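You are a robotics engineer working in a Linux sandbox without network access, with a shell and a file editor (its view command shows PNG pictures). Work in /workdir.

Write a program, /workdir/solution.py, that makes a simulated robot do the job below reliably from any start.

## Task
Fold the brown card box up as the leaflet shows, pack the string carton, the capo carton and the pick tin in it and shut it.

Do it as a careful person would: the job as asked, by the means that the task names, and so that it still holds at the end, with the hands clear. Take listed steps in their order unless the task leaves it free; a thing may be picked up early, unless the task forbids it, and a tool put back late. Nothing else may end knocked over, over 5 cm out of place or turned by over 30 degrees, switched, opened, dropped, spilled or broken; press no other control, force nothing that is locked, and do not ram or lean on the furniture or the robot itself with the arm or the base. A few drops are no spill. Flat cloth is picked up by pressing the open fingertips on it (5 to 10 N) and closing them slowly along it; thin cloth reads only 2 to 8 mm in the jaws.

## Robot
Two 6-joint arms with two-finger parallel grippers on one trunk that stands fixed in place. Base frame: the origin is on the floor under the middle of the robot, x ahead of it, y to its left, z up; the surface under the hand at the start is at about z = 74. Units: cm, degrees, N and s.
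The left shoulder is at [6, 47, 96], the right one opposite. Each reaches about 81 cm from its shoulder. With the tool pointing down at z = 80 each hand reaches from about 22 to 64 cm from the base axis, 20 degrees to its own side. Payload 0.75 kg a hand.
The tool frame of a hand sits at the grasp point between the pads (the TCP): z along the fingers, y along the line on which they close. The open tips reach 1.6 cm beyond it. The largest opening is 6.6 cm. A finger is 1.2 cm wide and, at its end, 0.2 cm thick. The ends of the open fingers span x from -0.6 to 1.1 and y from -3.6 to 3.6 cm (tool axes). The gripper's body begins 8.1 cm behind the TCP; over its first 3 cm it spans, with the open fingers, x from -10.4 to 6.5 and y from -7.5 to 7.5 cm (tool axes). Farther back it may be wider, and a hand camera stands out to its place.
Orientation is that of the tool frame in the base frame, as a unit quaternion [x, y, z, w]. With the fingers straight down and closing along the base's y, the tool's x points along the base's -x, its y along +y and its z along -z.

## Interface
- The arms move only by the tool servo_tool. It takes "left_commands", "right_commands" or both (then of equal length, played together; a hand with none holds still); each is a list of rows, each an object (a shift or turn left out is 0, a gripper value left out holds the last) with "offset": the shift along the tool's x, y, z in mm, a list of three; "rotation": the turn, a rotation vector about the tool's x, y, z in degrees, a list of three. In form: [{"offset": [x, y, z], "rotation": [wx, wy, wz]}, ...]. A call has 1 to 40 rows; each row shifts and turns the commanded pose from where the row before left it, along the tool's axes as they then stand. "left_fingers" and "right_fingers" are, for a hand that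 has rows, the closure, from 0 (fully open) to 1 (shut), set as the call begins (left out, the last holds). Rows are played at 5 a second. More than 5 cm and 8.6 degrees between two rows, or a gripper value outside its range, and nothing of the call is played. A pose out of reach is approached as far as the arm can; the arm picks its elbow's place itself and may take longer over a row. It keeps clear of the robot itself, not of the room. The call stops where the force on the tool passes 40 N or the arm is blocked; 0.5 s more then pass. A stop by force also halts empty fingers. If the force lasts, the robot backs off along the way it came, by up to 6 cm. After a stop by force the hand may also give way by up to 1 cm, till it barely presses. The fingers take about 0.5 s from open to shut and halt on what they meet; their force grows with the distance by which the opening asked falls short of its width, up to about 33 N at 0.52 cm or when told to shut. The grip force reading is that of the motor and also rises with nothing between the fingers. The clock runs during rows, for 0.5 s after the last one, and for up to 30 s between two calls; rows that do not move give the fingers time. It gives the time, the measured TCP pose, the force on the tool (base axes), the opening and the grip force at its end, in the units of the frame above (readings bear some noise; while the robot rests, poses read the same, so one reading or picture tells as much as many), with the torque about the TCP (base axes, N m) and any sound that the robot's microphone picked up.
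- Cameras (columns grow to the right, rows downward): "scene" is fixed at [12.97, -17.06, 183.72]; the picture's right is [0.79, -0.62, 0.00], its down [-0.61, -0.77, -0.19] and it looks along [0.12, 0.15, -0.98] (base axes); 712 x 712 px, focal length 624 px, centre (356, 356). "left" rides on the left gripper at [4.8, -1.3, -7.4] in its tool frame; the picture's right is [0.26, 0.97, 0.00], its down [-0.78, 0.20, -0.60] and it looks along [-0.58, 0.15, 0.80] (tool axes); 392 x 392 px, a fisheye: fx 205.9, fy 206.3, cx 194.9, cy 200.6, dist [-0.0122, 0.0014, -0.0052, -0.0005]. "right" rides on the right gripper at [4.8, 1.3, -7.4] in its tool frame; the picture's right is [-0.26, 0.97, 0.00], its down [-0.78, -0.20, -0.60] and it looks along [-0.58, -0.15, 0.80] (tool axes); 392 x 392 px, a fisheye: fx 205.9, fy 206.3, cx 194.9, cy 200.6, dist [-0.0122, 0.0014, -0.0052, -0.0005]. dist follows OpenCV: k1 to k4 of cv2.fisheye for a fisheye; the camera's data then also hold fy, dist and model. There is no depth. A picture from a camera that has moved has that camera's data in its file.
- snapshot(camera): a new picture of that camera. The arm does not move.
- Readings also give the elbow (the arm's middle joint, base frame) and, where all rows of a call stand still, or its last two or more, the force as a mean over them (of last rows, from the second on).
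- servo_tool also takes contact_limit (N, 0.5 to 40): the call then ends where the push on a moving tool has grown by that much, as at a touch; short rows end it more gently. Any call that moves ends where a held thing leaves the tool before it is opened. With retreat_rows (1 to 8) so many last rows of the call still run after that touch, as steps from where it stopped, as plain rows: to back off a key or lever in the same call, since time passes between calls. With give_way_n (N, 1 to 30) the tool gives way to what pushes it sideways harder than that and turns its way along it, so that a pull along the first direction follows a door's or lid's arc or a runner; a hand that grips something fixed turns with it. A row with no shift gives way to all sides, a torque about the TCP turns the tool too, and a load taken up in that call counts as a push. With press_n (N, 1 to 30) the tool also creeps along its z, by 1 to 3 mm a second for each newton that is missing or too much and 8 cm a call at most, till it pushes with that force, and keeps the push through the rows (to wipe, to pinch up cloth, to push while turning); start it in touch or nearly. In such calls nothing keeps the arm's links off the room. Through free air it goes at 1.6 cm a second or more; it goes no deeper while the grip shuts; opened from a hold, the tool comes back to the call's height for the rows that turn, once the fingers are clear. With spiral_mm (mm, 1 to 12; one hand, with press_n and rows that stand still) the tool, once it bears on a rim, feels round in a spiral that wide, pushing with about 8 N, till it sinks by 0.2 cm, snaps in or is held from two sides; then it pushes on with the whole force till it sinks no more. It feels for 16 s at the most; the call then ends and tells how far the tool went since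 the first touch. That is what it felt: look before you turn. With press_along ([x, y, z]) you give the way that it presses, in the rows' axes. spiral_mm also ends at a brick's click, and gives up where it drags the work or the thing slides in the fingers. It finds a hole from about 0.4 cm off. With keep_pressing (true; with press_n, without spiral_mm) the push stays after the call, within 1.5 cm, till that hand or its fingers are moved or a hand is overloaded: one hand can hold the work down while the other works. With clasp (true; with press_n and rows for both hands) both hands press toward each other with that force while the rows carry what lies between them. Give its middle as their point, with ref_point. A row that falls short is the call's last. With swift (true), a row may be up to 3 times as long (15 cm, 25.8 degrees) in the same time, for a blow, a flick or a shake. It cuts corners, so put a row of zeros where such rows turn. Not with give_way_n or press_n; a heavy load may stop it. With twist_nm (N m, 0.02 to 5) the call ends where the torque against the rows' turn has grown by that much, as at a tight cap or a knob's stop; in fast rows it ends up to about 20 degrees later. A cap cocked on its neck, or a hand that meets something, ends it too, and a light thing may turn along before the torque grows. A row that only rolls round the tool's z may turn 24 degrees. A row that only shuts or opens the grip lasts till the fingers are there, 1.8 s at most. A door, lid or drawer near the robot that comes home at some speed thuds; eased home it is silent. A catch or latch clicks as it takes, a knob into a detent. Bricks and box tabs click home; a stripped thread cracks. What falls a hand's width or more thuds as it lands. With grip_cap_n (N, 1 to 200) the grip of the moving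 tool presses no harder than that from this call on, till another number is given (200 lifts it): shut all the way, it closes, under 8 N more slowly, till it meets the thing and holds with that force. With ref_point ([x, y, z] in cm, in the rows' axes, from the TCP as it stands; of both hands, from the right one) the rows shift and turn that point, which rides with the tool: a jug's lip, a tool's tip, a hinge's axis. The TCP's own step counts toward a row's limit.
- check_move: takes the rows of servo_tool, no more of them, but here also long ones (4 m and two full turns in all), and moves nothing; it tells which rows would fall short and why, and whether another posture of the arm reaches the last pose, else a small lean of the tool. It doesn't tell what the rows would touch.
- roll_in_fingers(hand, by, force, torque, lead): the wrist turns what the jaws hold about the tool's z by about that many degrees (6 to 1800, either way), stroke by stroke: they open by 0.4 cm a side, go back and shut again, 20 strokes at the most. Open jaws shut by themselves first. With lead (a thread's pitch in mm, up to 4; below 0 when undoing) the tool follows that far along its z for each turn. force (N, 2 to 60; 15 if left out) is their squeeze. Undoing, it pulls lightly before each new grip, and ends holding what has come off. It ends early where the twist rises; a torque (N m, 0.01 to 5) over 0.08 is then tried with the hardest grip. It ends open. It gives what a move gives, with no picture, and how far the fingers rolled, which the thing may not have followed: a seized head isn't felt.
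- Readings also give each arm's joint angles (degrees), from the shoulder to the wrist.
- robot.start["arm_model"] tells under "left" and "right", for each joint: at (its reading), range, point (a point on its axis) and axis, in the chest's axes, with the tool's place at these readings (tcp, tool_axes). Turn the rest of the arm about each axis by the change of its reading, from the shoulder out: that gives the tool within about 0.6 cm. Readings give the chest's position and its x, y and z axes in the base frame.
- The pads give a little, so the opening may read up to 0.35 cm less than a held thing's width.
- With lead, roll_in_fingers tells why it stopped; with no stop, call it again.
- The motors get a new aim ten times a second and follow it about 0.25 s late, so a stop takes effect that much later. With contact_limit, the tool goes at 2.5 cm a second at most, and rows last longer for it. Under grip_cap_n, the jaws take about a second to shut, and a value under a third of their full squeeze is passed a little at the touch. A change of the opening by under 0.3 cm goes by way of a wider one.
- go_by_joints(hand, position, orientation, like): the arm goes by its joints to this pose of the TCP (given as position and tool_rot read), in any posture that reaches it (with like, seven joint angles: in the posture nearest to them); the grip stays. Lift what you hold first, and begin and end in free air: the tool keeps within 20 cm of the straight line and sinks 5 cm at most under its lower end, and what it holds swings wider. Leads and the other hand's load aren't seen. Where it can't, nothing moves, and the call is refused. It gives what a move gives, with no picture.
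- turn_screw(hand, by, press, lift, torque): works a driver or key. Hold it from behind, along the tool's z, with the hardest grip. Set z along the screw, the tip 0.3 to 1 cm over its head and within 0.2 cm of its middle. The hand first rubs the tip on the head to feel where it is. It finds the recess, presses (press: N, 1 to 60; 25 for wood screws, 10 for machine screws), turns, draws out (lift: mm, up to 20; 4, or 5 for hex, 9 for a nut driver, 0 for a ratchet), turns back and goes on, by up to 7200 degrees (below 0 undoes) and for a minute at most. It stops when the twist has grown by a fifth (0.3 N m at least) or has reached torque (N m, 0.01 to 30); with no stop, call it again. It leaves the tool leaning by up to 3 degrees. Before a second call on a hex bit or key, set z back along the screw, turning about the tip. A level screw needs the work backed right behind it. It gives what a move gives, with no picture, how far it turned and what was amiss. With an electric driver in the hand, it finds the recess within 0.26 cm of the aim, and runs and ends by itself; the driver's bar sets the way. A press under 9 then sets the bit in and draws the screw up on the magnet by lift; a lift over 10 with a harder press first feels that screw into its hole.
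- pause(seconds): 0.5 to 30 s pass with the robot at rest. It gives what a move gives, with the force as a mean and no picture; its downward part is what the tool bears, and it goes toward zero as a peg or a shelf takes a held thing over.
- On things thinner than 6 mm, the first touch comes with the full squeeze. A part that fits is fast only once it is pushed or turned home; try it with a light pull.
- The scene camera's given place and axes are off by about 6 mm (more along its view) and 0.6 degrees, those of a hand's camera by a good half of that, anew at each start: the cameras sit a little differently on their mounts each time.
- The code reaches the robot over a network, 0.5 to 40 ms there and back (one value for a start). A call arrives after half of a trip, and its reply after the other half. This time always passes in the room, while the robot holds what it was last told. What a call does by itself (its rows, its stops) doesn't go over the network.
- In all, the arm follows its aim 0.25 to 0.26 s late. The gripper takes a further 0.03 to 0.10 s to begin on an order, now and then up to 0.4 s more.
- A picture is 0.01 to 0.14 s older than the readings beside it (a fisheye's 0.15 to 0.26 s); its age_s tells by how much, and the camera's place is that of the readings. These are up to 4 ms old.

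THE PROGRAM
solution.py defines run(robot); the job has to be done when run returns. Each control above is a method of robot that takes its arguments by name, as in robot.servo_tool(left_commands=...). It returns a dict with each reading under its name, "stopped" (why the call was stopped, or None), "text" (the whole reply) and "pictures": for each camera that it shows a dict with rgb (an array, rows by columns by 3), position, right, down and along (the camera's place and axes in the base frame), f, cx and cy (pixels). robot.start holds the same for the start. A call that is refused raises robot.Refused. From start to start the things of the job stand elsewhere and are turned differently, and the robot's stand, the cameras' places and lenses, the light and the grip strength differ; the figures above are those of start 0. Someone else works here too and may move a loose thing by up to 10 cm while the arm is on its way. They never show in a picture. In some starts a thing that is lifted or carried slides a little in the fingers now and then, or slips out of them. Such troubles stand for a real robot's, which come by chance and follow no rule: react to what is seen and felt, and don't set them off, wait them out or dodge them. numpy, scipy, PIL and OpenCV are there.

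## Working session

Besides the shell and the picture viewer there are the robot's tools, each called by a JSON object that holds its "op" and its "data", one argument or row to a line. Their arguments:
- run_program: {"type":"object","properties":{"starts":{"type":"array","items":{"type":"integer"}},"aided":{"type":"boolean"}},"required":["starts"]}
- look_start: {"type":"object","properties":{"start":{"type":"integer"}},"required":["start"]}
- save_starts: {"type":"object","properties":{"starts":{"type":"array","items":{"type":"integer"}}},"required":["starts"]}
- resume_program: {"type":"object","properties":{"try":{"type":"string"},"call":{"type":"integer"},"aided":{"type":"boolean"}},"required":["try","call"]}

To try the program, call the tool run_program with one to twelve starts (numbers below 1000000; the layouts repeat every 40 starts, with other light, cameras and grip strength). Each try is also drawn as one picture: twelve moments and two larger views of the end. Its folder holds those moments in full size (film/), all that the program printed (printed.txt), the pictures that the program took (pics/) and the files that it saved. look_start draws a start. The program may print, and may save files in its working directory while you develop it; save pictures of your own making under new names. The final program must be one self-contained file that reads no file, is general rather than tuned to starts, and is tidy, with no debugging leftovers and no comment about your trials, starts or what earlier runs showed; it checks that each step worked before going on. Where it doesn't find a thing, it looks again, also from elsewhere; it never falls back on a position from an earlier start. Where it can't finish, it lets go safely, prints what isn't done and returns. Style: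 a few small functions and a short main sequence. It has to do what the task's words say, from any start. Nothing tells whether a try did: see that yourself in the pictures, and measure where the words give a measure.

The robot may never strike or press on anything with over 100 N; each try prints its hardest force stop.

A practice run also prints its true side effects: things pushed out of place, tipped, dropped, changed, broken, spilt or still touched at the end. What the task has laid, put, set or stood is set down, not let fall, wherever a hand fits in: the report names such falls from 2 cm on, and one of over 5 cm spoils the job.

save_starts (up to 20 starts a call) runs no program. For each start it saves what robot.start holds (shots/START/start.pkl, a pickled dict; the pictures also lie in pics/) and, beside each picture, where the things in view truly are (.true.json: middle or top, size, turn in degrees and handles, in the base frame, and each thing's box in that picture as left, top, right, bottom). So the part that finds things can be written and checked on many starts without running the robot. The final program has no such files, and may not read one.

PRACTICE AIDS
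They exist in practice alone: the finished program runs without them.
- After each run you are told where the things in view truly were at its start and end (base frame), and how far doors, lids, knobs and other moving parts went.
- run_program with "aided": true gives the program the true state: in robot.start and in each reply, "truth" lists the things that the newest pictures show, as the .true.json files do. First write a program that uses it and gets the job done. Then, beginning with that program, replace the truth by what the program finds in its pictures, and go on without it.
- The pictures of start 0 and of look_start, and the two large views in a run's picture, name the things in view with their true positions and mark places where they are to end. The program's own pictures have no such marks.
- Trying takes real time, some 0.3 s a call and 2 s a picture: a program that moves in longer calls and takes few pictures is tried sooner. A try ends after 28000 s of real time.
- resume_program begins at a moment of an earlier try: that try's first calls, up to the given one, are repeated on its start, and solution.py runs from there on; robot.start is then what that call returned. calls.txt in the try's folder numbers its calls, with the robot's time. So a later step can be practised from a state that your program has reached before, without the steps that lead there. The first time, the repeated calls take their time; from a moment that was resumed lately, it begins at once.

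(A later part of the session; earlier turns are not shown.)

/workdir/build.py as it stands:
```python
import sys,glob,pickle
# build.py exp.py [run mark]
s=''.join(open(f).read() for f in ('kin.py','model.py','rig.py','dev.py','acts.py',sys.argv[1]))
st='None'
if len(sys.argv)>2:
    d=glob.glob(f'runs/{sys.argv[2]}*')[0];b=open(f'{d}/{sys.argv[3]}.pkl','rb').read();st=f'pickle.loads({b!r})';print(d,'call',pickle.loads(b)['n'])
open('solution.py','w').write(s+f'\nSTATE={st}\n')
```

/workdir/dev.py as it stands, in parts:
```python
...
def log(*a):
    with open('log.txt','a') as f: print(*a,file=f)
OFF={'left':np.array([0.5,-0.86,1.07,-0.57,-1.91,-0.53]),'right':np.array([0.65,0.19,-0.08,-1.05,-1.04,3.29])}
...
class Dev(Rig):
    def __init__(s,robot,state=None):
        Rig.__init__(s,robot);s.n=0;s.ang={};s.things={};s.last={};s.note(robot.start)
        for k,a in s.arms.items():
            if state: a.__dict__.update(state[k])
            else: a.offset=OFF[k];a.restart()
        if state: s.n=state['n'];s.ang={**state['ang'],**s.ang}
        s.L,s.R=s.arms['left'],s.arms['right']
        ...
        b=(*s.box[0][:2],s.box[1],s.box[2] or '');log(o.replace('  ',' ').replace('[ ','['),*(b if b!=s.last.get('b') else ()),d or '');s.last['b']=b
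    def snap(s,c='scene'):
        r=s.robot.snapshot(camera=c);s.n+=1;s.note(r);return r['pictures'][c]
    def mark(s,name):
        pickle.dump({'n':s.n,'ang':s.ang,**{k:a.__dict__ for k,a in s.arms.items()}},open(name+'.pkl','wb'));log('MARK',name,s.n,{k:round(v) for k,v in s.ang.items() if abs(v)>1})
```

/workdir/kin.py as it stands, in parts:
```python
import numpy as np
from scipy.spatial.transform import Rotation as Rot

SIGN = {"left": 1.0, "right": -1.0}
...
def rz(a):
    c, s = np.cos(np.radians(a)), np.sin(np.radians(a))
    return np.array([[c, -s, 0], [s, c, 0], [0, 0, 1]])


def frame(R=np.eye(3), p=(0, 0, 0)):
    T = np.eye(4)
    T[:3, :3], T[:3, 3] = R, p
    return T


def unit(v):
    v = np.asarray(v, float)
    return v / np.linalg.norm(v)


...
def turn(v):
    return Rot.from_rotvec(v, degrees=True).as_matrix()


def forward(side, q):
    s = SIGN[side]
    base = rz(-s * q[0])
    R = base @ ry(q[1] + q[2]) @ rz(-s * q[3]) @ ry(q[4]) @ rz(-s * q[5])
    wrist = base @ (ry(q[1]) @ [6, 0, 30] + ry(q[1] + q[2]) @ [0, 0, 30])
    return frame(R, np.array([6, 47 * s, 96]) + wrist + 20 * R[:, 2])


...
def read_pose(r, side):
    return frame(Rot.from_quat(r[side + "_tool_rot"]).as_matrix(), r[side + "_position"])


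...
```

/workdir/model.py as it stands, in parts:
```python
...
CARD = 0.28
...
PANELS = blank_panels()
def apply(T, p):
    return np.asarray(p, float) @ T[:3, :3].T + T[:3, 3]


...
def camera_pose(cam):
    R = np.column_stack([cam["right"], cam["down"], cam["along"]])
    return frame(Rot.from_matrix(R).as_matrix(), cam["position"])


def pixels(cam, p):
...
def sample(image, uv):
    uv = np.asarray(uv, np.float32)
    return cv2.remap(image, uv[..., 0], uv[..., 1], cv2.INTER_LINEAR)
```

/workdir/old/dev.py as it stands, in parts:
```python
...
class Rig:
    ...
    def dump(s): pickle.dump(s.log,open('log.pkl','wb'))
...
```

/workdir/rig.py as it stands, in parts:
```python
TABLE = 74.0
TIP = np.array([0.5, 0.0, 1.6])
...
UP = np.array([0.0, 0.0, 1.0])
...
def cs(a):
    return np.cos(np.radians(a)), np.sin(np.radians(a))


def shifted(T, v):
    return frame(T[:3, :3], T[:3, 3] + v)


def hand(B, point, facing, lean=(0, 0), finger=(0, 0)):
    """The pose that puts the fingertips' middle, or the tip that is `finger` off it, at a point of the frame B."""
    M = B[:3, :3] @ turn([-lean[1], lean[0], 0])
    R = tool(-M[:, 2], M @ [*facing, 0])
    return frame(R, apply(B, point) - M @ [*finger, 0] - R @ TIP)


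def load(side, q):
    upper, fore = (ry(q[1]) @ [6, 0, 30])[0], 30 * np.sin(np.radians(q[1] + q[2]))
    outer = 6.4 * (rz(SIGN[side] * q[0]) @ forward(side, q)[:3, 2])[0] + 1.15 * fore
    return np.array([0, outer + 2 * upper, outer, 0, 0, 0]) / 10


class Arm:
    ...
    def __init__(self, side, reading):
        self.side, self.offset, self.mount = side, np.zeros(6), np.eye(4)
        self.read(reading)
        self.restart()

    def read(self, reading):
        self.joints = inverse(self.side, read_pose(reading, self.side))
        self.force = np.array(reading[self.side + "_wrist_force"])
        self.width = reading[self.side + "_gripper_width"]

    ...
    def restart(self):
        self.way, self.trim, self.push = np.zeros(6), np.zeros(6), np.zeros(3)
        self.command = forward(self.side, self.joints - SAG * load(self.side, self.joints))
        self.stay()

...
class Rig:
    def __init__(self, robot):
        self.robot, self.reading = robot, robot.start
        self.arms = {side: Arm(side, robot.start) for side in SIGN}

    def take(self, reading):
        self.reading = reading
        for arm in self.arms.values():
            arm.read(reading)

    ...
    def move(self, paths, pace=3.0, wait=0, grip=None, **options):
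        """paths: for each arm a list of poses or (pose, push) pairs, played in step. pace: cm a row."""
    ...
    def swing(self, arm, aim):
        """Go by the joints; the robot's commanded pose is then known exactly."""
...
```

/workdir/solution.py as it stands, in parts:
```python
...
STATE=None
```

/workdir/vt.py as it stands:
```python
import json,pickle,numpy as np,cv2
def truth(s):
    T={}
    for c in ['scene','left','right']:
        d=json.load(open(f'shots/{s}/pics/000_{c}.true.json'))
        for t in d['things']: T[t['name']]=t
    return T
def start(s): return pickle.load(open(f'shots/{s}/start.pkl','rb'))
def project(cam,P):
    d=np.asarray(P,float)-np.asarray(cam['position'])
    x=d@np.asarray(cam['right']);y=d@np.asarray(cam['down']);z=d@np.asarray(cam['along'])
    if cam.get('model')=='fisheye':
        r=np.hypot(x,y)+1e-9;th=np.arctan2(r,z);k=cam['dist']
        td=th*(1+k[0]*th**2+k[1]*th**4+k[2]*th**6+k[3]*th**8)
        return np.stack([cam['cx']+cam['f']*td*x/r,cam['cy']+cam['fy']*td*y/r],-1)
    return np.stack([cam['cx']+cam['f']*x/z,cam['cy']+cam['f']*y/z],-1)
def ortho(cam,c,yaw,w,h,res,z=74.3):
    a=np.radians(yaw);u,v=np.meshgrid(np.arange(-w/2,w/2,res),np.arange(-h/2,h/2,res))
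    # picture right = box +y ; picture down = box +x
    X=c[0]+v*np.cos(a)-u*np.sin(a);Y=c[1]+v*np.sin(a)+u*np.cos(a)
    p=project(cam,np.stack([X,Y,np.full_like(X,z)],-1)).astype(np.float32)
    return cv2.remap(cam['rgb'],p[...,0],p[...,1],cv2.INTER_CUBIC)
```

View /workdir/shots/32/pics/000_scene.png

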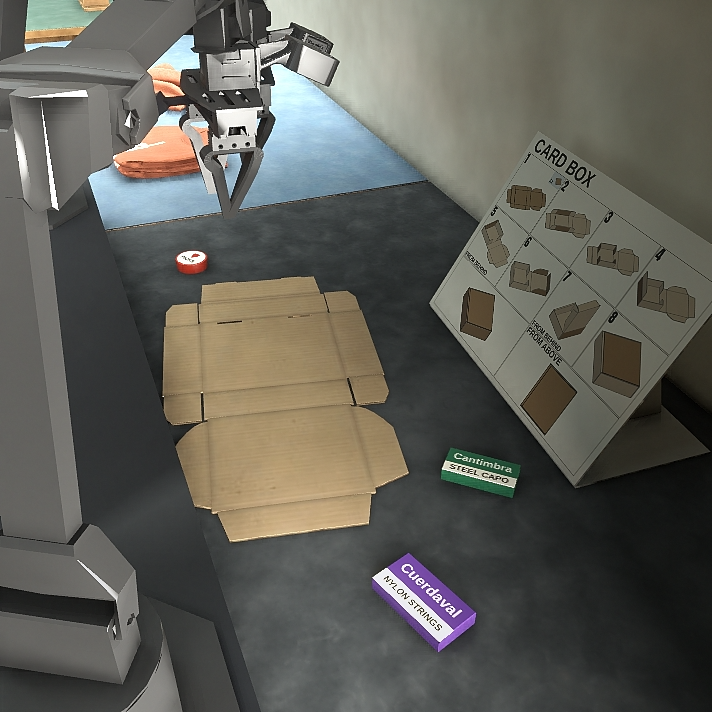

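```bash
cd /workdir && cat > see.py <<'EOF'


def outline_points(step=0.5):
    """Points and outward normals along the flat blank's rim."""
    shapes = [np.float32(panel[3]) for panel in PANELS.values()]
    points, normals = [], []
    for shape in shapes:
        for a, b in zip(shape, np.roll(shape, -1, 0)):
            n = unit([b[1] - a[1], a[0] - b[0]])
            n *= np.sign(n @ (a - shape.mean(0)))
            count = int(np.linalg.norm(b - a) / step)
            for p in a + np.outer((np.arange(count) + 0.5) / max(count, 1), b - a):
                if all(cv2.pointPolygonTest(s, tuple(map(float, p + 0.6 * n)), False) < 0 for s in shapes):
                    points.append([*p, 0]), normals.append([*n, 0])
    return np.array(points), np.array(normals)


RIM, RIM_NORMALS = outline_points()


def brownness(cam):
    rgb = cv2.GaussianBlur(cam["rgb"].astype(np.float32), (0, 0), 0.7)
    return rgb[..., 0] - rgb[..., 2] + 0.25 * rgb[..., 0]


def in_picture(cam, uv):
    size = cam["rgb"].shape[0]
    inside = (uv > 3).all(-1) & (uv < size - 4).all(-1)
    return inside & (np.linalg.norm(uv - size / 2, axis=-1) < 0.53 * size) if cam.get("model") else inside


def table_map(cam, C, image, cell, z=TABLE):
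    """The image as seen from above, rows along x and columns along y, and where it is known."""
    x, y = np.meshgrid(np.arange(0, 80, cell), np.arange(-70, 70, cell), indexing="ij")
    p = apply(np.linalg.inv(C), np.stack([x, y, np.full_like(x, z)], -1))
    uv = pixels(cam, p)
    return sample(image, uv), in_picture(cam, uv) & (p[..., 2] > 0.2 * np.linalg.norm(p, axis=-1))


def blank_guesses(cam, C, cell=0.5):
    """The two best places of the flat blank's shape on the table, half a turn apart."""
    top, known = table_map(cam, C, brownness(cam), cell)
    top = cv2.GaussianBlur(top, (0, 0), 0.7 / cell)
    known = cv2.erode(np.uint8(known), np.ones((7, 7)))
    slope = np.stack(np.gradient(top, cell), -1)
    slope *= (known / (np.linalg.norm(slope, axis=-1) + 8))[..., None]
    half, found = int(40 / cell), []
    for yaw in range(0, 360, 3):
        kernel = np.zeros((2 * half + 1, 2 * half + 1, 2), np.float32)
        at = np.round(RIM @ rz(yaw).T / cell).astype(int) + half
        np.add.at(kernel, (at[:, 0], at[:, 1]), -(RIM_NORMALS @ rz(yaw).T)[:, :2])
        score = sum(cv2.filter2D(np.float32(slope[..., k]), -1, kernel[..., k], borderType=cv2.BORDER_CONSTANT) for k in (0, 1))
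        i, j = np.unravel_index(score.argmax(), score.shape)
        found.append((score.max() / len(RIM), yaw, i * cell, j * cell - 70))
    best = max(found)
    other = max(f for f in found if abs((f[1] - best[1]) % 360 - 180) < 20)
    return [frame(rz(yaw), [x, y, TABLE + CARD / 2]) for _, yaw, x, y in (best, other)]


def find_edges(cam, image, X, points, normals, reach):
    """For each rim point, the strongest step down in the image across the rim, within reach pixels."""
    uv = pixels(cam, apply(X, points))
    along = pixels(cam, apply(X, points + 0.05 * np.cross(UP, normals))) - uv
    across = along[:, ::-1] * [1, -1] / np.linalg.norm(along, axis=1)[:, None]
    across *= np.sign(np.sum(across * (pixels(cam, apply(X, points + 0.05 * normals)) - uv), 1))[:, None]
    steps = np.arange(-reach, reach + 0.1, 0.25)
    profile = sample(image, uv[:, None] + across[:, None] * steps[None, :, None])
    drop = profile[:, :-8] - profile[:, 8:]
    edge = uv + across * steps[4:-4][drop.argmax(1)][:, None]
    ok = (drop.max(1) > 15) & in_picture(cam, uv) & in_picture(cam, edge)
    return points[ok], edge[ok], across[ok]


def misfit(cam, X, points, edge, across):
    return np.sum((pixels(cam, apply(X, points)) - edge) * across, 1)


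def fit_blank(cam, X, reaches=(20, 12, 6, 4, 3)):
    """Refines the flat blank's pose X in the camera's frame; gives the pose and the edges that agree with it."""
    image = brownness(cam)
    for reach in reaches:
        facing = np.sum((np.linalg.inv(X)[:3, 3] - RIM) * RIM_NORMALS, 1) > 0
        edges = find_edges(cam, image, X, RIM + np.outer(0.5 - facing, CARD * UP), RIM_NORMALS, reach)
        fit = least_squares(lambda v: np.r_[misfit(cam, frame(turn(v[:3]), v[3:]) @ X, *edges), v[:3] / 10, v[3:]],
                            np.zeros(6), loss="cauchy", f_scale=reach / 6)
        X = frame(turn(fit.x[:3]), fit.x[3:]) @ X
    return X, [e[np.abs(fit.fun[:-6]) < 0.8] for e in edges]
EOF
cat > t6.py <<'EOF'
from scipy.optimize import least_squares
for f in ('kin.py','model.py','rig.py','see.py'): exec(open(f).read())
from vt import truth,start
import time
np.set_printoptions(precision=1,suppress=True,linewidth=200)
print(len(RIM))
for s in range(40):
    S=start(s);t=truth(s)['brown card box'];o=f"{s} {t['centre'][:2]} {t['yaw']:.0f} {t['centre'][2]} "
    for c in ('scene','left','right'):
        cam=S['pictures'][c];C=camera_pose(cam);t0=time.time()
        G=blank_guesses(cam,C);F=[fit_blank(cam,np.linalg.inv(C)@B,(20,12,6,4,3) if c!='scene' else (8,5,3)) for B in G]
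        k=int(len(F[1][1][0])>len(F[0][1][0]));B=C@F[k][0]
        e=B[:2,3]-t['centre'][:2];a=(np.degrees(np.arctan2(B[1,0],B[0,0]))-t['yaw']+180)%360-180
        o+=f"| {'**' if np.linalg.norm(e)>5 or abs(a)>10 else ''}{e[0]:.1f},{e[1]:.1f},{a:.0f} n{len(F[k][1][0])}/{len(F[1-k][1][0])} "
    print(o)
print(time.time()-t0, S['chest position'] if 'chest position' in S else S.keys())
EOF
time python3 t6.py
```

```text
344
0 [38.9, 8.9] 173 74.1 | -0.1,0.3,-0 n215/52 | 1.5,2.0,-1 n268/105 | 1.5,-2.6,-3 n281/104 
1 [41.7, 3.3] 157 74.1 | 0.9,0.7,-0 n280/77 | 1.5,2.7,1 n269/87 | **-8.3,-13.7,-172 n69/48 
2 [43.7, -1.6] -170 74.1 | 0.4,-0.5,-0 n262/72 | 0.9,-0.4,-1 n195/69 | -0.8,-0.6,2 n165/57 
3 [43.8, 5.5] 160 74.1 | -0.6,0.4,-1 n282/84 | 0.3,0.1,-3 n210/65 | 0.4,-0.9,4 n233/93 
4 [41.9, 7.6] 169 74.1 | 1.5,-0.6,0 n237/73 | -1.3,-0.9,-1 n270/96 | -1.6,0.9,1 n193/89 
5 [33.6, 4.2] 158 74.1 | -0.7,0.9,0 n211/72 | -0.5,-0.1,-0 n167/70 | 1.4,-1.4,-2 n173/67 
6 [31.7, -3.2] 163 74.1 | 0.0,-0.6,1 n218/87 | 0.2,-0.0,1 n176/78 | 1.3,0.1,-0 n152/66 
7 [36.5, 3.8] 170 74.1 | -0.3,-0.3,-0 n278/72 | 0.4,-1.7,-5 n244/75 | 1.9,1.1,-3 n120/56 
8 [29.5, 12.8] -164 74.1 | 0.4,-1.1,0 n195/86 | -0.6,-0.2,-5 n135/60 | -0.2,-1.9,4 n230/100 
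9 [39.1, 4.2] 165 74.1 | 2.1,1.4,0 n236/65 | -0.8,-1.7,-3 n206/59 | -1.1,-1.0,3 n157/80 
10 [34.1, 17.4] 179 74.1 | 0.6,-0.1,-0 n254/88 | -0.5,-0.1,4 n185/67 | -0.7,-0.0,0 n154/67 
11 [42.5, 4.8] 179 74.1 | 0.4,1.6,0 n230/56 | 0.7,-0.5,2 n219/64 | -1.2,-2.1,2 n288/107 
12 [31.1, 0.7] -145 74.1 | -0.3,1.7,-0 n247/90 | 0.6,0.5,-5 n149/58 | 1.1,-0.9,-1 n175/74 
13 [33.8, 1.0] 178 74.1 | 1.0,-0.4,-0 n201/96 | -1.3,-0.5,-2 n185/62 | 3.1,-0.5,-3 n255/101 
14 [35.9, -5.9] -12 74.1 | 0.6,0.1,0 n240/112 | -1.0,-1.4,-0 n239/89 | -0.1,-1.7,0 n130/55 
15 [30.8, 11.9] 175 74.1 | -0.2,-0.4,0 n209/81 | 1.3,-0.6,5 n169/64 | -1.0,-0.6,-1 n149/64 
16 [45.0, 5.3] 168 74.1 | 0.4,0.8,-0 n239/142 | -0.0,-0.1,0 n201/73 | -0.8,-0.9,3 n168/87 
17 [32.7, -3.0] 166 74.1 | 0.5,0.3,0 n199/86 | 1.6,2.2,-2 n184/62 | -1.6,-1.4,3 n146/53 
18 [28.3, 1.9] -177 74.1 | 1.1,-1.0,0 n173/86 | 0.5,2.7,-3 n212/95 | -0.3,-0.4,3 n137/71 
19 [31.0, 19.1] -171 74.1 | 0.1,-1.1,-0 n202/100 | -1.3,-1.9,-3 n191/74 | 0.2,-0.7,-1 n174/80 
20 [43.5, -0.5] 174 74.1 | -0.3,-0.9,0 n224/64 | -1.4,1.7,-2 n242/82 | 1.6,-0.3,-4 n273/104 
21 [40.1, 16.6] 164 74.1 | 0.6,0.7,-1 n314/102 | -0.9,0.4,1 n145/57 | -1.8,-0.3,2 n145/73 
22 [36.0, -4.5] 143 74.1 | 1.1,1.3,0 n229/70 | 0.0,-3.5,3 n84/40 | -0.1,-3.1,3 n135/86 
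23 [45.5, 8.5] 155 74.1 | 0.5,0.6,-0 n247/94 | -0.7,0.4,-3 n251/75 | 1.0,0.4,0 n252/96 
24 [42.4, 11.0] 163 74.1 | 0.8,0.0,0 n224/62 | 0.6,0.6,-3 n246/83 | 0.8,-0.1,-4 n87/59 
25 [33.7, 2.7] -3 74.1 | 0.7,-0.5,-0 n142/83 | -0.2,2.3,-4 n293/97 | 0.9,-0.0,-6 n150/50 
26 [30.3, -6.3] -156 74.1 | 0.1,0.8,0 n199/66 | -1.3,0.8,0 n107/55 | 0.4,-0.6,-3 n165/76 
27 [47.7, 10.2] 146 74.1 | -1.0,-0.2,-0 n249/76 | -1.0,0.2,-3 n272/92 | 1.4,-0.7,-2 n169/55 
28 [37.8, 8.9] 143 74.1 | -0.6,0.1,-0 n206/76 | -1.0,-0.9,-1 n163/62 | **-6.0,1.7,15 n75/47 
29 [38.1, 21.8] 163 74.1 | 0.8,0.6,0 n287/100 | -0.4,0.3,-2 n141/60 | **2.8,-88.4,104 n65/60 
30 [31.6, 2.0] 174 74.1 | 0.2,0.5,0 n189/85 | -1.3,-0.6,-1 n170/69 | -0.5,-1.3,1 n109/84 
31 [36.9, 18.9] -161 74.1 | -0.5,-0.3,0 n313/77 | 0.5,-0.5,3 n258/99 | -0.1,-0.6,-3 n158/77 
32 [35.5, 6.3] 168 74.1 | -1.1,0.5,0 n306/88 | -0.1,-0.3,-0 n241/78 | 0.4,1.2,1 n270/115 
33 [42.9, 5.6] 142 74.1 | 0.8,1.0,-1 n233/73 | -0.6,-0.4,-4 n229/71 | -0.2,-1.1,0 n149/69 
34 [45.8, 1.0] 158 74.1 | 0.7,1.4,-0 n310/89 | -0.6,-1.2,-2 n228/68 | **-8.3,-15.3,-172 n81/44 
35 [31.6, -0.5] -180 74.1 | -0.4,-1.4,0 n232/95 | 1.3,2.5,-1 n189/59 | -1.1,-0.1,-0 n114/54 
36 [31.9, 3.0] -166 74.1 | -0.8,0.1,-0 n201/67 | -0.4,1.0,-5 n200/77 | -0.6,-0.6,2 n200/98 
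37 [40.6, 8.1] -177 74.1 | -1.4,0.5,-1 n269/74 | 1.1,-0.3,-4 n197/53 | 0.7,-2.0,-2 n179/83 
38 [43.3, -4.1] 160 74.1 | -1.4,1.0,-0 n258/85 | -1.6,-1.1,-1 n237/81 | 0.7,-0.4,1 n268/94 
39 [37.2, 0.0] -161 74.1 | 0.2,0.3,0 n297/74 | -0.5,-0.7,-2 n260/89 | -1.6,0.6,1 n126/70 
2.0056443214416504 [-0.01, -0.01, 95.99]
real	3m33.897s
user	3m31.887s
sys	0m0.958s
```

```bash
cd /workdir
python3 - <<'EOF'
import re
s=open('rig.py').read()
s=s.replace('''        self.side, self.offset, self.mount = side, np.zeros(6), np.eye(4)
''','''        self.side, self.offset = side, np.zeros(6)
        self.mount = np.linalg.inv(read_pose(reading, side)) @ camera_pose(reading["pictures"][side])
''')
s=s.replace('''    def take(self, reading):''','''    def snapshot(self, camera):
        return self.robot.snapshot(camera=camera)["pictures"][camera]

    def take(self, reading):''')
open('rig.py','w').write(s)
s=open('kin.py').read()
s=s.replace('''from scipy.spatial''','''from scipy.optimize import least_squares
from scipy.spatial''')
s=s.replace('''def forward(''','''def nudge(v):
    return frame(turn(v[:3]), v[3:])


def forward(''')
open('kin.py','w').write(s)
s=open('see.py').read()
s=s.replace('frame(turn(v[:3]), v[3:])','nudge(v)').replace('frame(turn(fit.x[:3]), fit.x[3:])','nudge(fit.x)')
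open('see.py','w').write(s)
s=open('build.py').read()
s=s.replace("'rig.py','dev.py'","'rig.py','see.py','cal.py','dev.py'")
open('build.py','w').write(s)
EOF
cat > cal.py <<'EOF'


class Unfinished(Exception):
    pass


def lying(x, y, yaw):
    return frame(rz(yaw), [x, y, TABLE + CARD / 2])


def place(B):
    return np.array([*B[:2, 3], np.degrees(np.arctan2(B[1, 0], B[0, 0]))])


def spot_blank(cam, C):
    return max((fit_blank(cam, np.linalg.inv(C) @ B, (20, 12, 6, 4, 3) if cam.get("model") else (8, 5, 3))
                for B in blank_guesses(cam, C)), key=lambda fit: len(fit[1][0]))


def own(arm, x, y, z, facing=180, lean=(0, 0)):
    """A pose given for the left arm, mirrored for the right."""
    return hand(frame(np.diag([1, SIGN[arm.side], 1])), (x, y, z), cs(facing), lean)


def rest(arm):
    return own(arm, 30, 27, 98)


def adjust(arm, B, views, touches=()):
    """The joints' offsets and the camera's mount that explain views of the flat blank at B and touches on it."""
    def errors(v):
        seen = [misfit(cam, np.linalg.inv(forward(arm.side, q + v[:6]) @ arm.drawn_mount @ nudge(v[6:])) @ B, *edges) / 4
                for q, cam, edges in views]
        felt = [(apply(forward(arm.side, q + v[:6]), TIP)[2] - TABLE - CARD) / 0.04 for q in touches]
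        return np.concatenate([*seen, felt, v / np.repeat([2.5, 2.5, 0.5, 0.4], 3)])
    return errors


def solve_arms(B, views, touches):
    arms = list(views)

    def errors(v):
        return np.concatenate([adjust(arm, lying(*v[:3]), views[arm], touches[arm])(v[3 + 12 * i:15 + 12 * i]) for i, arm in enumerate(arms)]
                              + [(v[:3] - place(B)) / [1.5, 1.5, 1]])
    fit = least_squares(errors, np.r_[place(B), np.zeros(12 * len(arms))])
    for arm, v in zip(arms, fit.x[3:].reshape(-1, 12)):
        arm.offset, arm.mount = v[:6], arm.drawn_mount @ nudge(v[6:])
        arm.aim = forward(arm.side, arm.goal + arm.offset)
    return lying(*fit.x[:3])


VIEWS = [(31, 12, 92, 180, (0, 0)), (36, 24, 86, 110, (0, 0)), (38, 12, 88, 70, (0, 25)), (42, 12, 90, 10, (10, 0)),
         (36, -2, 90, 100, (0, 25)), (36, -4, 90, 250, (0, 10)), (38, 8, 88, 200, (0, -22)), (32, 4, 86, 170, (-15, 15))]


def calibrate(rig, B):
    views, touches, first = {arm: [] for arm in rig.arms.values()}, {arm: [] for arm in rig.arms.values()}, B
    for arm in views:
        rig.swing(arm, rest(arm))
    for arm in views:
        for view in VIEWS:
            rig.move({arm: [own(arm, *view)]}, pace=4.5, wait=2)
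            cam = rig.snapshot(arm.side)
            X, edges = fit_blank(cam, np.linalg.inv(arm.pose @ arm.mount) @ B)
            if len(edges[0]) < 100:
                X, edges = max((X, edges), spot_blank(cam, arm.pose @ arm.mount), key=lambda fit: len(fit[1][0]))
            log(arm.side, view, len(edges[0]), place(arm.pose @ arm.mount @ X), arm.joints.round())
            if len(edges[0]) >= 100:
                views[arm].append((arm.joints, cam, edges))
                B = solve_arms(first, views, touches)
        for spot in ((0,0),(5,-6),(-4,12)):
            T = hand(B, (*spot, 0.14), B[:2, :2].T @ (-1, 0), B[:2, :2].T @ (0, 10 * SIGN[arm.side]))
            if apply(T,TIP)[0]<28 or np.hypot(T[0,3]-6,T[1,3]-47*SIGN[arm.side])>62: continue
            rig.move({arm: [shifted(T, 6 * UP), shifted(T, 1.5 * UP)]}, grip={arm: 1})
            rig.move({arm: [(shifted(T, -0.4 * UP), -5 * UP)]}, pace=0.5, wait=1)
            log('touch', apply(arm.pose, TIP), arm.force)
            touches[arm].append(arm.joints)
            rig.move({arm: [shifted(T, 6 * UP)]})
        rig.move({arm: [rest(arm)]}, pace=4.5, grip={arm: 0})
    import pickle; pickle.dump((first, {a.side: (a.drawn_mount, views[a], touches[a]) for a in views}), open('cal.pkl','wb'))
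    return solve_arms(first, views, touches)
EOF
sed -i 's/        self.mount = np.linalg.inv(read_pose/        self.mount = self.drawn_mount = np.linalg.inv(read_pose/' rig.py
python3 - <<'EOF'
s=open('/workdir/dev.py').read()
s=s.replace("            else: a.offset=OFF[k];a.restart()\n","")
s=s.replace("    def snap(s,c='scene'):","    def snapshot(s,c): return s.snap(c)\n    def snap(s,c='scene'):")
s=s.replace("    def __init__(s,robot,state=None):\n","    def __init__(s,robot,state=None):\n        if state: robot.start['pictures']={k:dict(position=[0,0,0],right=[1,0,0],down=[0,1,0],along=[0,0,1]) for k in SIGN}\n")
open('/workdir/dev.py','w').write(s)
EOF
cat > e13.py <<'EOF'
def run(robot):
    g=Dev(robot,STATE);L,R=g.L,g.R
    cam=robot.start['pictures']['scene'];C=camera_pose(cam)
    X,e=spot_blank(cam,C)
    B=calibrate(g,lying(*place(C@X)))
    log('B',place(B),'true',place(g.B),L.offset,R.offset,g.reading['t'])
    g.mark('cal')
EOF
python3 build.py e13.py
```

```text
(no output)
```

{"op": "run_program", "data": {
  "starts": [32,21],
  "aided": true
}}

```text
start 32: the program ran to its end; ended at 97 s after 51 calls; force stops 0; side effects: none; picture: runs/019_start32/film.png
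truly, at the start (base frame, cm): brown card box middle [35.5, 6.3, 74.1], turned 168.0 degrees; string carton middle [36.6, -40.9, 74.8], turned -72.0 degrees; brown card box inside top [35.5, 6.1, 74.3], turned 168.0 degrees; capo carton middle [50.9, -27.3, 74.8], turned -43.0 degrees; pick tin middle [30.6, 34.7, 74.8], turned -61.0 degrees; brown card box front wall middle [37.8, 17.4, 74.1], turned to -0.0 degrees (shut 90.0, open 0.0); brown card box right side middle [23.5, 8.8, 74.1], turned to 0.0 degrees (shut 90.0, open 0.0); brown card box wall top middle [38.4, 20.3, 74.1], turned to -0.0 degrees (shut 90.0, open 0.0); brown card box right front ear middle [25.8, 19.8, 74.1], turned to -0.0 degrees (shut 90.0, open 0.0); brown card box back wall middle [33.2, -4.8, 74.1], turned to -0.0 degrees (shut 90.0, open 0.0); brown card box left side middle [47.6, 3.8, 74.1], turned to 0.0 degrees (shut 90.0, open 0.0); brown card box inner wall middle [39.0, 23.2, 74.1], turned to -0.0 degrees (shut 90.0, open 0.0); brown card box lid middle [31.0, -15.4, 74.1], turned to 0.0 degrees (shut 90.0, open 0.0); brown card box left front ear middle [49.8, 14.8, 74.1], turned to -0.0 degrees (shut 90.0, open 0.0); brown card box right lid wing middle [19.9, -13.5, 74.1], turned to 0.0 degrees (shut 90.0, open 0.0); brown card box right back ear middle [21.2, -2.3, 74.1], turned to 0.0 degrees (shut 90.0, open 0.0)
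truly, at the end (base frame, cm): brown card box middle [35.7, 6.3, 74.2], turned 168.0 degrees; string carton middle [36.6, -40.9, 74.8], turned -72.0 degrees; brown card box inside top [35.6, 6.1, 74.3], turned 168.0 degrees; capo carton middle [50.9, -27.3, 74.8], turned -43.0 degrees; pick tin middle [30.6, 34.7, 74.8], turned -61.0 degrees; brown card box lid flap middle [29.0, -25.5, 74.1], turned to 0.0 degrees (shut 90.0, open 0.0); brown card box right front ear middle [25.9, 19.8, 74.2], turned to 0.0 degrees (shut 90.0, open 0.0); brown card box inner wall middle [39.2, 23.2, 74.2], turned to -0.0 degrees (shut 90.0, open 0.0); brown card box wall top middle [38.6, 20.3, 74.2], turned to -0.0 degrees (shut 90.0, open 0.0); brown card box lid middle [31.2, -15.4, 74.1], turned to 0.0 degrees (shut 90.0, open 0.0); brown card box front wall middle [38.0, 17.4, 74.2], turned to 0.0 degrees (shut 90.0, open 0.0); brown card box left lid wing middle [42.1, -18.0, 74.2], turned to 0.0 degrees (shut 90.0, open 0.0); brown card box right lid wing middle [20.1, -13.4, 74.2], turned to 0.0 degrees (shut 90.0, open 0.0); brown card box right side middle [23.6, 8.8, 74.2], turned to 0.0 degrees (shut 90.0, open 0.0); brown card box back wall middle [33.4, -4.8, 74.2], turned to -0.0 degrees (shut 90.0, open 0.0); brown card box left front ear middle [50.0, 14.8, 74.2], turned to 0.0 degrees (shut 90.0, open 0.0)
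truly, parts that move: brown card box front wall turns from 90 (shut) to 0 (open) degrees: -0 at the start, -0 to -0 on the way, 0 at the end; brown card box right side turns from 90 (shut) to 0 (open) degrees: 0 at the start, 0 to 0 on the way, 0 at the end; brown card box wall top turns from 90 (shut) to 0 (open) degrees: -0 at the start, -0 to -0 on the way, -0 at the end; brown card box right front ear turns from 90 (shut) to 0 (open) degrees: -0 at the start, -0 to -0 on the way, 0 at the end; brown card box back wall turns from 90 (shut) to 0 (open) degrees: -0 at the start, -0 to -0 on the way, -0 at the end; brown card box left side turns from 90 (shut) to 0 (open) degrees: 0 at the start, 0 to 0 on the way, 0 at the end; brown card box inner wall turns from 90 (shut) to 0 (open) degrees: -0 at the start, -0 to -0 on the way, -0 at the end; brown card box lid turns from 90 (shut) to 0 (open) degrees: 0 at the start, 0 to 0.2 on the way, 0 at the end

start 21: the program ran to its end; ended at 94 s after 48 calls; force stops 0; side effects: none; picture: runs/019_start21/film.png
truly, at the start (base frame, cm): brown card box middle [40.1, 16.6, 74.1], turned 164.0 degrees; string carton middle [37.9, -32.8, 74.8], turned -96.0 degrees; brown card box inside top [40.0, 16.4, 74.3], turned 164.0 degrees; capo carton middle [52.4, -17.4, 74.8], turned -3.0 degrees; pick tin middle [42.3, 43.7, 74.8], turned 119.0 degrees; brown card box lid middle [33.8, -4.7, 74.1], turned to 0.0 degrees (shut 90.0, open 0.0); brown card box lid flap middle [30.9, -14.6, 74.1], turned to 0.0 degrees (shut 90.0, open 0.0); brown card box left lid wing middle [44.6, -8.2, 74.1], turned to 0.0 degrees (shut 90.0, open 0.0); brown card box wall top middle [44.1, 30.3, 74.1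], turned to -0.0 degrees (shut 90.0, open 0.0); brown card box front wall middle [43.2, 27.4, 74.1], turned to -0.0 degrees (shut 90.0, open 0.0); brown card box inner wall middle [44.9, 33.1, 74.1], turned to -0.0 degrees (shut 90.0, open 0.0); brown card box right lid wing middle [22.9, -1.8, 74.1], turned to 0.0 degrees (shut 90.0, open 0.0); brown card box back wall middle [36.9, 5.7, 74.1], turned to -0.0 degrees (shut 90.0, open 0.0); brown card box right front ear middle [31.4, 30.8, 74.1], turned to -0.0 degrees (shut 90.0, open 0.0); brown card box left front ear middle [55.0, 23.9, 74.1], turned to -0.0 degrees (shut 90.0, open 0.0); brown card box left back ear middle [48.7, 2.3, 74.1], turned to 0.0 degrees (shut 90.0, open 0.0)
truly, at the end (base frame, cm): brown card box middle [40.1, 16.6, 74.1], turned 164.0 degrees; string carton middle [37.9, -32.8, 74.8], turned -96.0 degrees; brown card box inside top [40.1, 16.4, 74.3], turned 164.0 degrees; capo carton middle [52.4, -17.4, 74.8], turned -3.0 degrees; pick tin middle [42.3, 43.7, 74.8], turned 119.0 degrees; brown card box right front ear middle [31.5, 30.8, 74.2], turned to 0.0 degrees (shut 90.0, open 0.0); brown card box right side middle [28.3, 20.0, 74.2], turned to 0.0 degrees (shut 90.0, open 0.0); brown card box lid flap middle [31.0, -14.6, 74.1], turned to 0.0 degrees (shut 90.0, open 0.0); brown card box front wall middle [43.3, 27.4, 74.2], turned to 0.0 degrees (shut 90.0, open 0.0); brown card box wall top middle [44.1, 30.3, 74.2], turned to -0.0 degrees (shut 90.0, open 0.0); brown card box inner wall middle [45.0, 33.1, 74.2], turned to -0.0 degrees (shut 90.0, open 0.0); brown card box right back ear middle [25.2, 9.2, 74.2], turned to 0.0 degrees (shut 90.0, open 0.0); brown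 card box lid middle [33.9, -4.7, 74.1], turned to 0.0 degrees (shut 90.0, open 0.0); brown card box back wall middle [37.0, 5.7, 74.1], turned to -0.0 degrees (shut 90.0, open 0.0); brown card box left lid wing middle [44.6, -8.2, 74.2], turned to 0.0 degrees (shut 90.0, open 0.0); brown card box left front ear middle [55.1, 23.9, 74.2], turned to 0.0 degrees (shut 90.0, open 0.0)
truly, parts that move: brown card box lid turns from 90 (shut) to 0 (open) degrees: 0 at the start, 0 to 0.1 on the way, 0 at the end; brown card box lid flap turns from 90 (shut) to 0 (open) degrees: 0 at the start, 0 to 0 on the way, 0 at the end; brown card box left lid wing turns from 90 (shut) to 0 (open) degrees: 0 at the start, 0 to 0 on the way, 0 at the end; brown card box wall top turns from 90 (shut) to 0 (open) degrees: -0 at the start, -0 to -0 on the way, -0 at the end; brown card box front wall turns from 90 (shut) to 0 (open) degrees: -0 at the start, -0 to -0 on the way, 0 at the end; brown card box inner wall turns from 90 (shut) to 0 (open) degrees: -0 at the start, -0 to -0 on the way, -0 at the end; brown card box right lid wing turns from 90 (shut) to 0 (open) degrees: 0 at the start, 0 to 0 on the way, 0 at the end; brown card box back wall turns from 90 (shut) to 0 (open) degrees: -0 at the start, -0 to -0 on the way, -0 at the end
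```

```bash
cd /workdir && for d in $(ls -d runs/* | tail -2); do echo $d; cat $d/log.txt | cut -c1-200; done
```

```text
runs/019_start21
left (31, 12, 92, 180, (0, 0)) 225 [ 39.46  17.72 164.97] [54. 18. 90. -0. 72. 54.]
left (36, 24, 86, 110, (0, 0)) 217 [ 40.89  16.84 163.3 ] [ 38.  14. 108.   1.  59. -31.]
left (38, 12, 88, 70, (0, 25)) 174 [ 41.02  16.48 163.09] [ 40.  19. 100.  27.  49. -85.]
left (42, 12, 90, 10, (10, 0)) 204 [ 40.39  16.43 163.96] [  41.   38.   60.    7.   91. -128.]
left (36, -2, 90, 100, (0, 25)) 132 [ 40.69  16.65 163.56] [ 53.  33.  72.  18.  58. -34.]
left (36, -4, 90, 250, (0, 10)) 254 [ 40.5   16.57 163.65] [ 57.  46.  47.   6.  81. 127.]
left (38, 8, 88, 200, (0, -22)) 168 [ 40.58  16.55 163.69] [ 55.  52.  42. -12. 107.  75.]
left (32, 4, 86, 170, (-15, 15)) 134 [ 40.53  16.72 163.54] [61. 23. 97. -8. 42. 57.]
touch [40.68 16.93 74.26] [-6.8  7.2 21.2]
touch [37.54 24.01 74.24] [-5.4  5.  21.9]
touch [40.92  4.01 74.24] [-9.5 10.7 18.9]
right (31, 12, 92, 180, (0, 0)) 129 [ 38.48  16.31 165.98] [54. 18. 90.  0. 72. 54.]
right (36, 24, 86, 110, (0, 0)) 232 [ 40.38  16.37 164.12] [ 38.  13. 109.   1.  59. -34.]
right (38, 12, 88, 70, (0, 25)) 263 [ 40.77  16.32 163.48] [ 39.  18. 101.  27.  48. -89.]
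right (42, 12, 90, 10, (10, 0)) 198 [ 40.57  16.62 163.79] [  41.   37.   62.    8.   90. -132.]
right (36, -2, 90, 100, (0, 25)) 205 [ 40.52  16.54 163.81] [ 53.  32.  74.  19.  56. -38.]
right (36, -4, 90, 250, (0, 10)) 174 [ 40.51  16.53 163.69] [ 57.  45.  48.   6.  80. 124.]
right (38, 8, 88, 200, (0, -22)) 97 [ 40.5   16.51 163.82] [ 55.  51.  43. -12. 105.  72.]
right (32, 4, 86, 170, (-15, 15)) 164 [ 40.52  16.55 163.76] [61. 22. 98. -8. 41. 54.]
touch [40.92  3.87 74.19] [ -9.3 -12.3  14.6]
B [ 40.53  16.47 163.65] true [ 40.1   16.6  163.55] [ 0.28 -0.12  0.32 -0.69 -1.88 -0.56] [ 0.22  0.39 -0.45 -0.85 -0.93  2.76] 94.5
MARK cal 48 {}
runs/019_start32
left (31, 12, 92, 180, (0, 0)) 175 [ 35.59   6.1  168.03] [54. 17. 90. -0. 72. 54.]
left (36, 24, 86, 110, (0, 0)) 205 [ 35.23   6.04 168.15] [ 37.  14. 108.   1.  57. -33.]
left (38, 12, 88, 70, (0, 25)) 188 [ 35.37   6.12 167.9 ] [ 39.  19. 101.  27.  47. -87.]
left (42, 12, 90, 10, (10, 0)) 250 [ 35.23   6.24 168.  ] [  41.   38.   61.    7.   89. -130.]
left (36, -2, 90, 100, (0, 25)) 174 [ 35.37   6.34 168.31] [ 53.  33.  72.  19.  55. -36.]
left (36, -4, 90, 250, (0, 10)) 202 [ 35.24   6.19 168.4 ] [ 57.  46.  47.   6.  79. 125.]
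left (38, 8, 88, 200, (0, -22)) 121 [ 35.39   6.15 168.56] [ 55.  51.  42. -12. 104.  73.]
left (32, 4, 86, 170, (-15, 15)) 127 [ 35.09   6.43 168.44] [61. 23. 97. -9. 40. 56.]
touch [35.35  6.44 74.25] [-8.6 11.  20.3]
touch [31.64 13.17 74.25] [-8.5  9.  23. ]
touch [36.77 -6.29 74.22] [-2.8  4.4 12.3]
right (31, 12, 92, 180, (0, 0)) 169 [ 35.8    6.99 169.34] [54. 18. 89.  0. 73. 54.]
right (36, 24, 86, 110, (0, 0)) 227 [ 35.34   6.78 168.31] [ 38.  14. 109.  -0.  55. -33.]
right (38, 12, 88, 70, (0, 25)) 194 [ 35.21   6.62 168.51] [ 40.  20. 101.  26.  45. -87.]
right (42, 12, 90, 10, (10, 0)) 258 [ 35.14   6.02 168.  ] [  42.   38.   61.    6.   87. -130.]
right (36, -2, 90, 100, (0, 25)) 153 [ 35.09   6.02 167.91] [ 54.  33.  72.  17.  54. -35.]
right (36, -4, 90, 250, (0, 10)) 221 [ 35.13   6.05 167.98] [ 57.  46.  47.   5.  77. 125.]
right (38, 8, 88, 200, (0, -22)) 126 [ 35.41   5.92 167.41] [ 56.  51.  43. -13. 102.  74.]
right (32, 4, 86, 170, (-15, 15)) 133 [ 35.07   6.07 167.8 ] [ 61.  23.  97. -10.  38.  56.]
touch [34.97  6.1  74.29] [-5.4 -7.  16.1]
touch [36.24 -6.57 74.24] [-8.  -9.6 20.2]
B [ 35.06   6.   167.9 ] true [ 35.7    6.3  168.37] [ 0.71 -0.22  0.55 -0.63 -0.41  0.84] [-0.4  -0.26  0.45  0.41  1.55  0.87] 97.5
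MARK cal 51 {}
```

```bash
cd /workdir && cat > t7.py <<'EOF'
for f in ('kin.py','model.py','rig.py','see.py','cal.py'): exec(open(f).read())
import pickle,sys
np.set_printoptions(precision=2,suppress=True,linewidth=200)
for run,tr in (('019_start21',(40.1,16.6,163.55)),('019_start32',(35.5,6.3,168.1))):
  first,D=pickle.load(open(f'runs/{run}/cal.pkl','rb'))
  for side,(N,views,touches) in D.items():
   for mode in ('off','off+flex','off+flex fixB','off fixB'):
    def fk(q,v):
        dq=v[:6].copy()
        if 'flex' in mode: dq+=np.r_[0,v[15:17],0,0,0]*load(side,q)+np.r_[0,0,0,0,v[17],0]*np.sin(np.radians(q[1]+q[2]+q[4]))
        return forward(side,q+dq)
    def errors(v,raw=False):
        B=lying(*v[12:15])
        seen=[misfit(cam,np.linalg.inv(fk(q,v)@N@nudge(v[6:12]))@B,*e) for q,cam,e in views]
        if raw: return np.array([np.sqrt(np.mean(s**2)) for s in seen]),np.array([apply(fk(q,v),TIP)[2]-74.28 for q in touches])
        return np.concatenate([*[s/4 for s in seen],v[:12]/np.repeat([2.5,2.5,.5,.4],3),(v[12:15]-tr)/(0.03 if 'fixB' in mode else 1.5),v[15:]/.3])
    r=least_squares(errors,np.r_[np.zeros(12),tr,np.zeros(3)])
    print(run,side,mode,*errors(r.x,True),'\n      ',r.x[:6],r.x[6:12],r.x[12:15]-tr,r.x[15:])
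EOF
python3 t7.py
```

```text
Traceback (most recent call last):
  File "/workdir/t7.py", line 5, in <module>
    first,D=pickle.load(open(f'runs/{run}/cal.pkl','rb'))
    ^^^^^^^
ValueError: too many values to unpack (expected 2)
```

```bash
cd /workdir && python3 - <<'EOF'
s=open('cal.py').read()
s=s.replace("open('cal.pkl'","open('views.pkl'")
s=s.replace("""        for spot in ((0,0),""","""        rig.move({arm: [rest(arm)]}, pace=4.5)
    for arm in views:
        for spot in ((0,0),""")
s=s.replace("(shifted(T, -0.4 * UP), -5 * UP)","(shifted(T, -0.1 * UP), -3 * UP)")
s=s.replace("""            log(arm.side, view, len(edges[0]), place(arm.pose @ arm.mount @ X), arm.joints.round())\n""","")
open('cal.py','w').write(s)
EOF
python3 build.py e13.py; sed -i "s/cal.pkl/views.pkl/; s/019_/020_/g" t7.py
```

```text
(no output)
```

{"op": "run_program", "data": {
  "starts": [32,21],
  "aided": true
}}

```text
start 32: the program ran to its end; ended at 104 s after 53 calls; force stops 0; side effects: none; picture: runs/020_start32/film.png
truly, at the start (base frame, cm): brown card box middle [35.5, 6.3, 74.1], turned 168.0 degrees; string carton middle [36.6, -40.9, 74.8], turned -72.0 degrees; brown card box inside top [35.5, 6.1, 74.3], turned 168.0 degrees; capo carton middle [50.9, -27.3, 74.8], turned -43.0 degrees; pick tin middle [30.6, 34.7, 74.8], turned -61.0 degrees; brown card box front wall middle [37.8, 17.4, 74.1], turned to -0.0 degrees (shut 90.0, open 0.0); brown card box right side middle [23.5, 8.8, 74.1], turned to 0.0 degrees (shut 90.0, open 0.0); brown card box wall top middle [38.4, 20.3, 74.1], turned to -0.0 degrees (shut 90.0, open 0.0); brown card box right front ear middle [25.8, 19.8, 74.1], turned to -0.0 degrees (shut 90.0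, open 0.0); brown card box back wall middle [33.2, -4.8, 74.1], turned to -0.0 degrees (shut 90.0, open 0.0); brown card box left side middle [47.6, 3.8, 74.1], turned to 0.0 degrees (shut 90.0, open 0.0); brown card box inner wall middle [39.0, 23.2, 74.1], turned to -0.0 degrees (shut 90.0, open 0.0); brown card box lid middle [31.0, -15.4, 74.1], turned to 0.0 degrees (shut 90.0, open 0.0); brown card box left front ear middle [49.8, 14.8, 74.1], turned to -0.0 degrees (shut 90.0, open 0.0); brown card box right lid wing middle [19.9, -13.5, 74.1], turned to 0.0 degrees (shut 90.0, open 0.0); brown card box right back ear middle [21.2, -2.3, 74.1], turned to 0.0 degrees (shut 90.0, open 0.0)
truly, at the end (base frame, cm): brown card box middle [35.5, 6.3, 74.1], turned 168.0 degrees; string carton middle [36.6, -40.9, 74.8], turned -72.0 degrees; brown card box inside top [35.5, 6.1, 74.3], turned 168.0 degrees; capo carton middle [50.9, -27.3, 74.8], turned -43.0 degrees; pick tin middle [30.6, 34.7, 74.8], turned -61.0 degrees; brown card box lid flap middle [28.9, -25.5, 74.1], turned to 0.0 degrees (shut 90.0, open 0.0); brown card box right front ear middle [25.7, 19.8, 74.2], turned to 0.0 degrees (shut 90.0, open 0.0); brown card box inner wall middle [39.0, 23.2, 74.2], turned to -0.0 degrees (shut 90.0, open 0.0); brown card box wall top middle [38.4, 20.3, 74.2], turned to -0.0 degrees (shut 90.0, open 0.0); brown card box lid middle [31.0, -15.4, 74.1], turned to 0.0 degrees (shut 90.0, open 0.0); brown card box front wall middle [37.8, 17.4, 74.2], turned to 0.0 degrees (shut 90.0, open 0.0); brown card box left lid wing middle [42.0, -18.0, 74.2], turned to 0.0 degrees (shut 90.0, open 0.0); brown card box right lid wing middle [19.9, -13.5, 74.2],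 turned to 0.0 degrees (shut 90.0, open 0.0); brown card box right side middle [23.4, 8.8, 74.2], turned to 0.0 degrees (shut 90.0, open 0.0); brown card box back wall middle [33.2, -4.8, 74.1], turned to -0.0 degrees (shut 90.0, open 0.0); brown card box left front ear middle [49.8, 14.8, 74.2], turned to 0.0 degrees (shut 90.0, open 0.0)
truly, parts that move: brown card box front wall turns from 90 (shut) to 0 (open) degrees: -0 at the start, -0 to -0 on the way, 0 at the end; brown card box right side turns from 90 (shut) to 0 (open) degrees: 0 at the start, 0 to 0 on the way, 0 at the end; brown card box wall top turns from 90 (shut) to 0 (open) degrees: -0 at the start, -0 to -0 on the way, -0 at the end; brown card box right front ear turns from 90 (shut) to 0 (open) degrees: -0 at the start, -0 to -0 on the way, 0 at the end; brown card box back wall turns from 90 (shut) to 0 (open) degrees: -0 at the start, -0 to -0 on the way, -0 at the end; brown card box left side turns from 90 (shut) to 0 (open) degrees: 0 at the start, 0 to 0 on the way, 0 at the end; brown card box inner wall turns from 90 (shut) to 0 (open) degrees: -0 at the start, -0 to -0 on the way, -0 at the end; brown card box lid turns from 90 (shut) to 0 (open) degrees: 0 at the start, 0 to 0 on the way, 0 at the end

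start 21: the program ran to its end; ended at 98 s after 50 calls; force stops 0; side effects: none; picture: runs/020_start21/film.png
truly, at the start (base frame, cm): brown card box middle [40.1, 16.6, 74.1], turned 164.0 degrees; string carton middle [37.9, -32.8, 74.8], turned -96.0 degrees; brown card box inside top [40.0, 16.4, 74.3], turned 164.0 degrees; capo carton middle [52.4, -17.4, 74.8], turned -3.0 degrees; pick tin middle [42.3, 43.7, 74.8], turned 119.0 degrees; brown card box lid middle [33.8, -4.7, 74.1], turned to 0.0 degrees (shut 90.0, open 0.0); brown card box lid flap middle [30.9, -14.6, 74.1], turned to 0.0 degrees (shut 90.0, open 0.0); brown card box left lid wing middle [44.6, -8.2, 74.1], turned to 0.0 degrees (shut 90.0, open 0.0); brown card box wall top middle [44.1, 30.3, 74.1], turned to -0.0 degrees (shut 90.0, open 0.0); brown card box front wall middle [43.2, 27.4, 74.1], turned to -0.0 degrees (shut 90.0, open 0.0); brown card box inner wall middle [44.9, 33.1, 74.1], turned to -0.0 degrees (shut 90.0, open 0.0); brown card box right lid wing middle [22.9, -1.8, 74.1], turned to 0.0 degrees (shut 90.0, open 0.0); brown card box back wall middle [36.9, 5.7, 74.1], turned to -0.0 degrees (shut 90.0, open 0.0); brown card box right front ear middle [31.4, 30.8, 74.1], turned to -0.0 degrees (shut 90.0, open 0.0); brown card box left front ear middle [55.0, 23.9, 74.1], turned to -0.0 degrees (shut 90.0, open 0.0); brown card box left back ear middle [48.7, 2.3, 74.1], turned to 0.0 degrees (shut 90.0, open 0.0)
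truly, at the end (base frame, cm): brown card box middle [40.2, 16.7, 74.1], turned 164.0 degrees; string carton middle [37.9, -32.8, 74.8], turned -96.0 degrees; brown card box inside top [40.1, 16.5, 74.3], turned 164.0 degrees; capo carton middle [52.4, -17.4, 74.8], turned -3.0 degrees; pick tin middle [42.3, 43.7, 74.8], turned 119.0 degrees; brown card box right front ear middle [31.5, 30.9, 74.2], turned to 0.0 degrees (shut 90.0, open 0.0); brown card box right side middle [28.3, 20.1, 74.2], turned to 0.0 degrees (shut 90.0, open 0.0); brown card box lid flap middle [31.1, -14.5, 74.1], turned to -0.0 degrees (shut 90.0, open 0.0); brown card box front wall middle [43.3, 27.5, 74.2], turned to 0.0 degrees (shut 90.0, open 0.0); brown card box wall top middle [44.2, 30.4, 74.2], turned to -0.0 degrees (shut 90.0, open 0.0); brown card box inner wall middle [45.0, 33.2, 74.2], turned to -0.0 degrees (shut 90.0, open 0.0); brown card box right back ear middle [25.2, 9.3, 74.2], turned to 0.0 degrees (shut 90.0, open 0.0); brown card box back wall middle [37.0, 5.8, 74.1], turned to 0.0 degrees (shut 90.0, open 0.0); brown card box lid middle [34.0, -4.6, 74.1], turned to -0.0 degrees (shut 90.0, open 0.0); brown card box left lid wing middle [44.7, -8.1, 74.2], turned to 0.0 degrees (shut 90.0, open 0.0); brown card box left front ear middle [55.1, 24.0, 74.2], turned to 0.0 degrees (shut 90.0, open 0.0)
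truly, parts that move: brown card box lid turns from 90 (shut) to 0 (open) degrees: 0 at the start, 0 to 0 on the way, -0 at the end; brown card box lid flap turns from 90 (shut) to 0 (open) degrees: 0 at the start, 0 to 0 on the way, -0 at the end; brown card box left lid wing turns from 90 (shut) to 0 (open) degrees: 0 at the start, 0 to 0 on the way, 0 at the end; brown card box wall top turns from 90 (shut) to 0 (open) degrees: -0 at the start, -0 to -0 on the way, -0 at the end; brown card box front wall turns from 90 (shut) to 0 (open) degrees: -0 at the start, -0 to -0 on the way, 0 at the end; brown card box inner wall turns from 90 (shut) to 0 (open) degrees: -0 at the start, -0 to -0 on the way, -0 at the end; brown card box right lid wing turns from 90 (shut) to 0 (open) degrees: 0 at the start, 0 to 0 on the way, 0 at the end; brown card box back wall turns from 90 (shut) to 0 (open) degrees: -0 at the start, -0 to -0 on the way, 0 at the end
```

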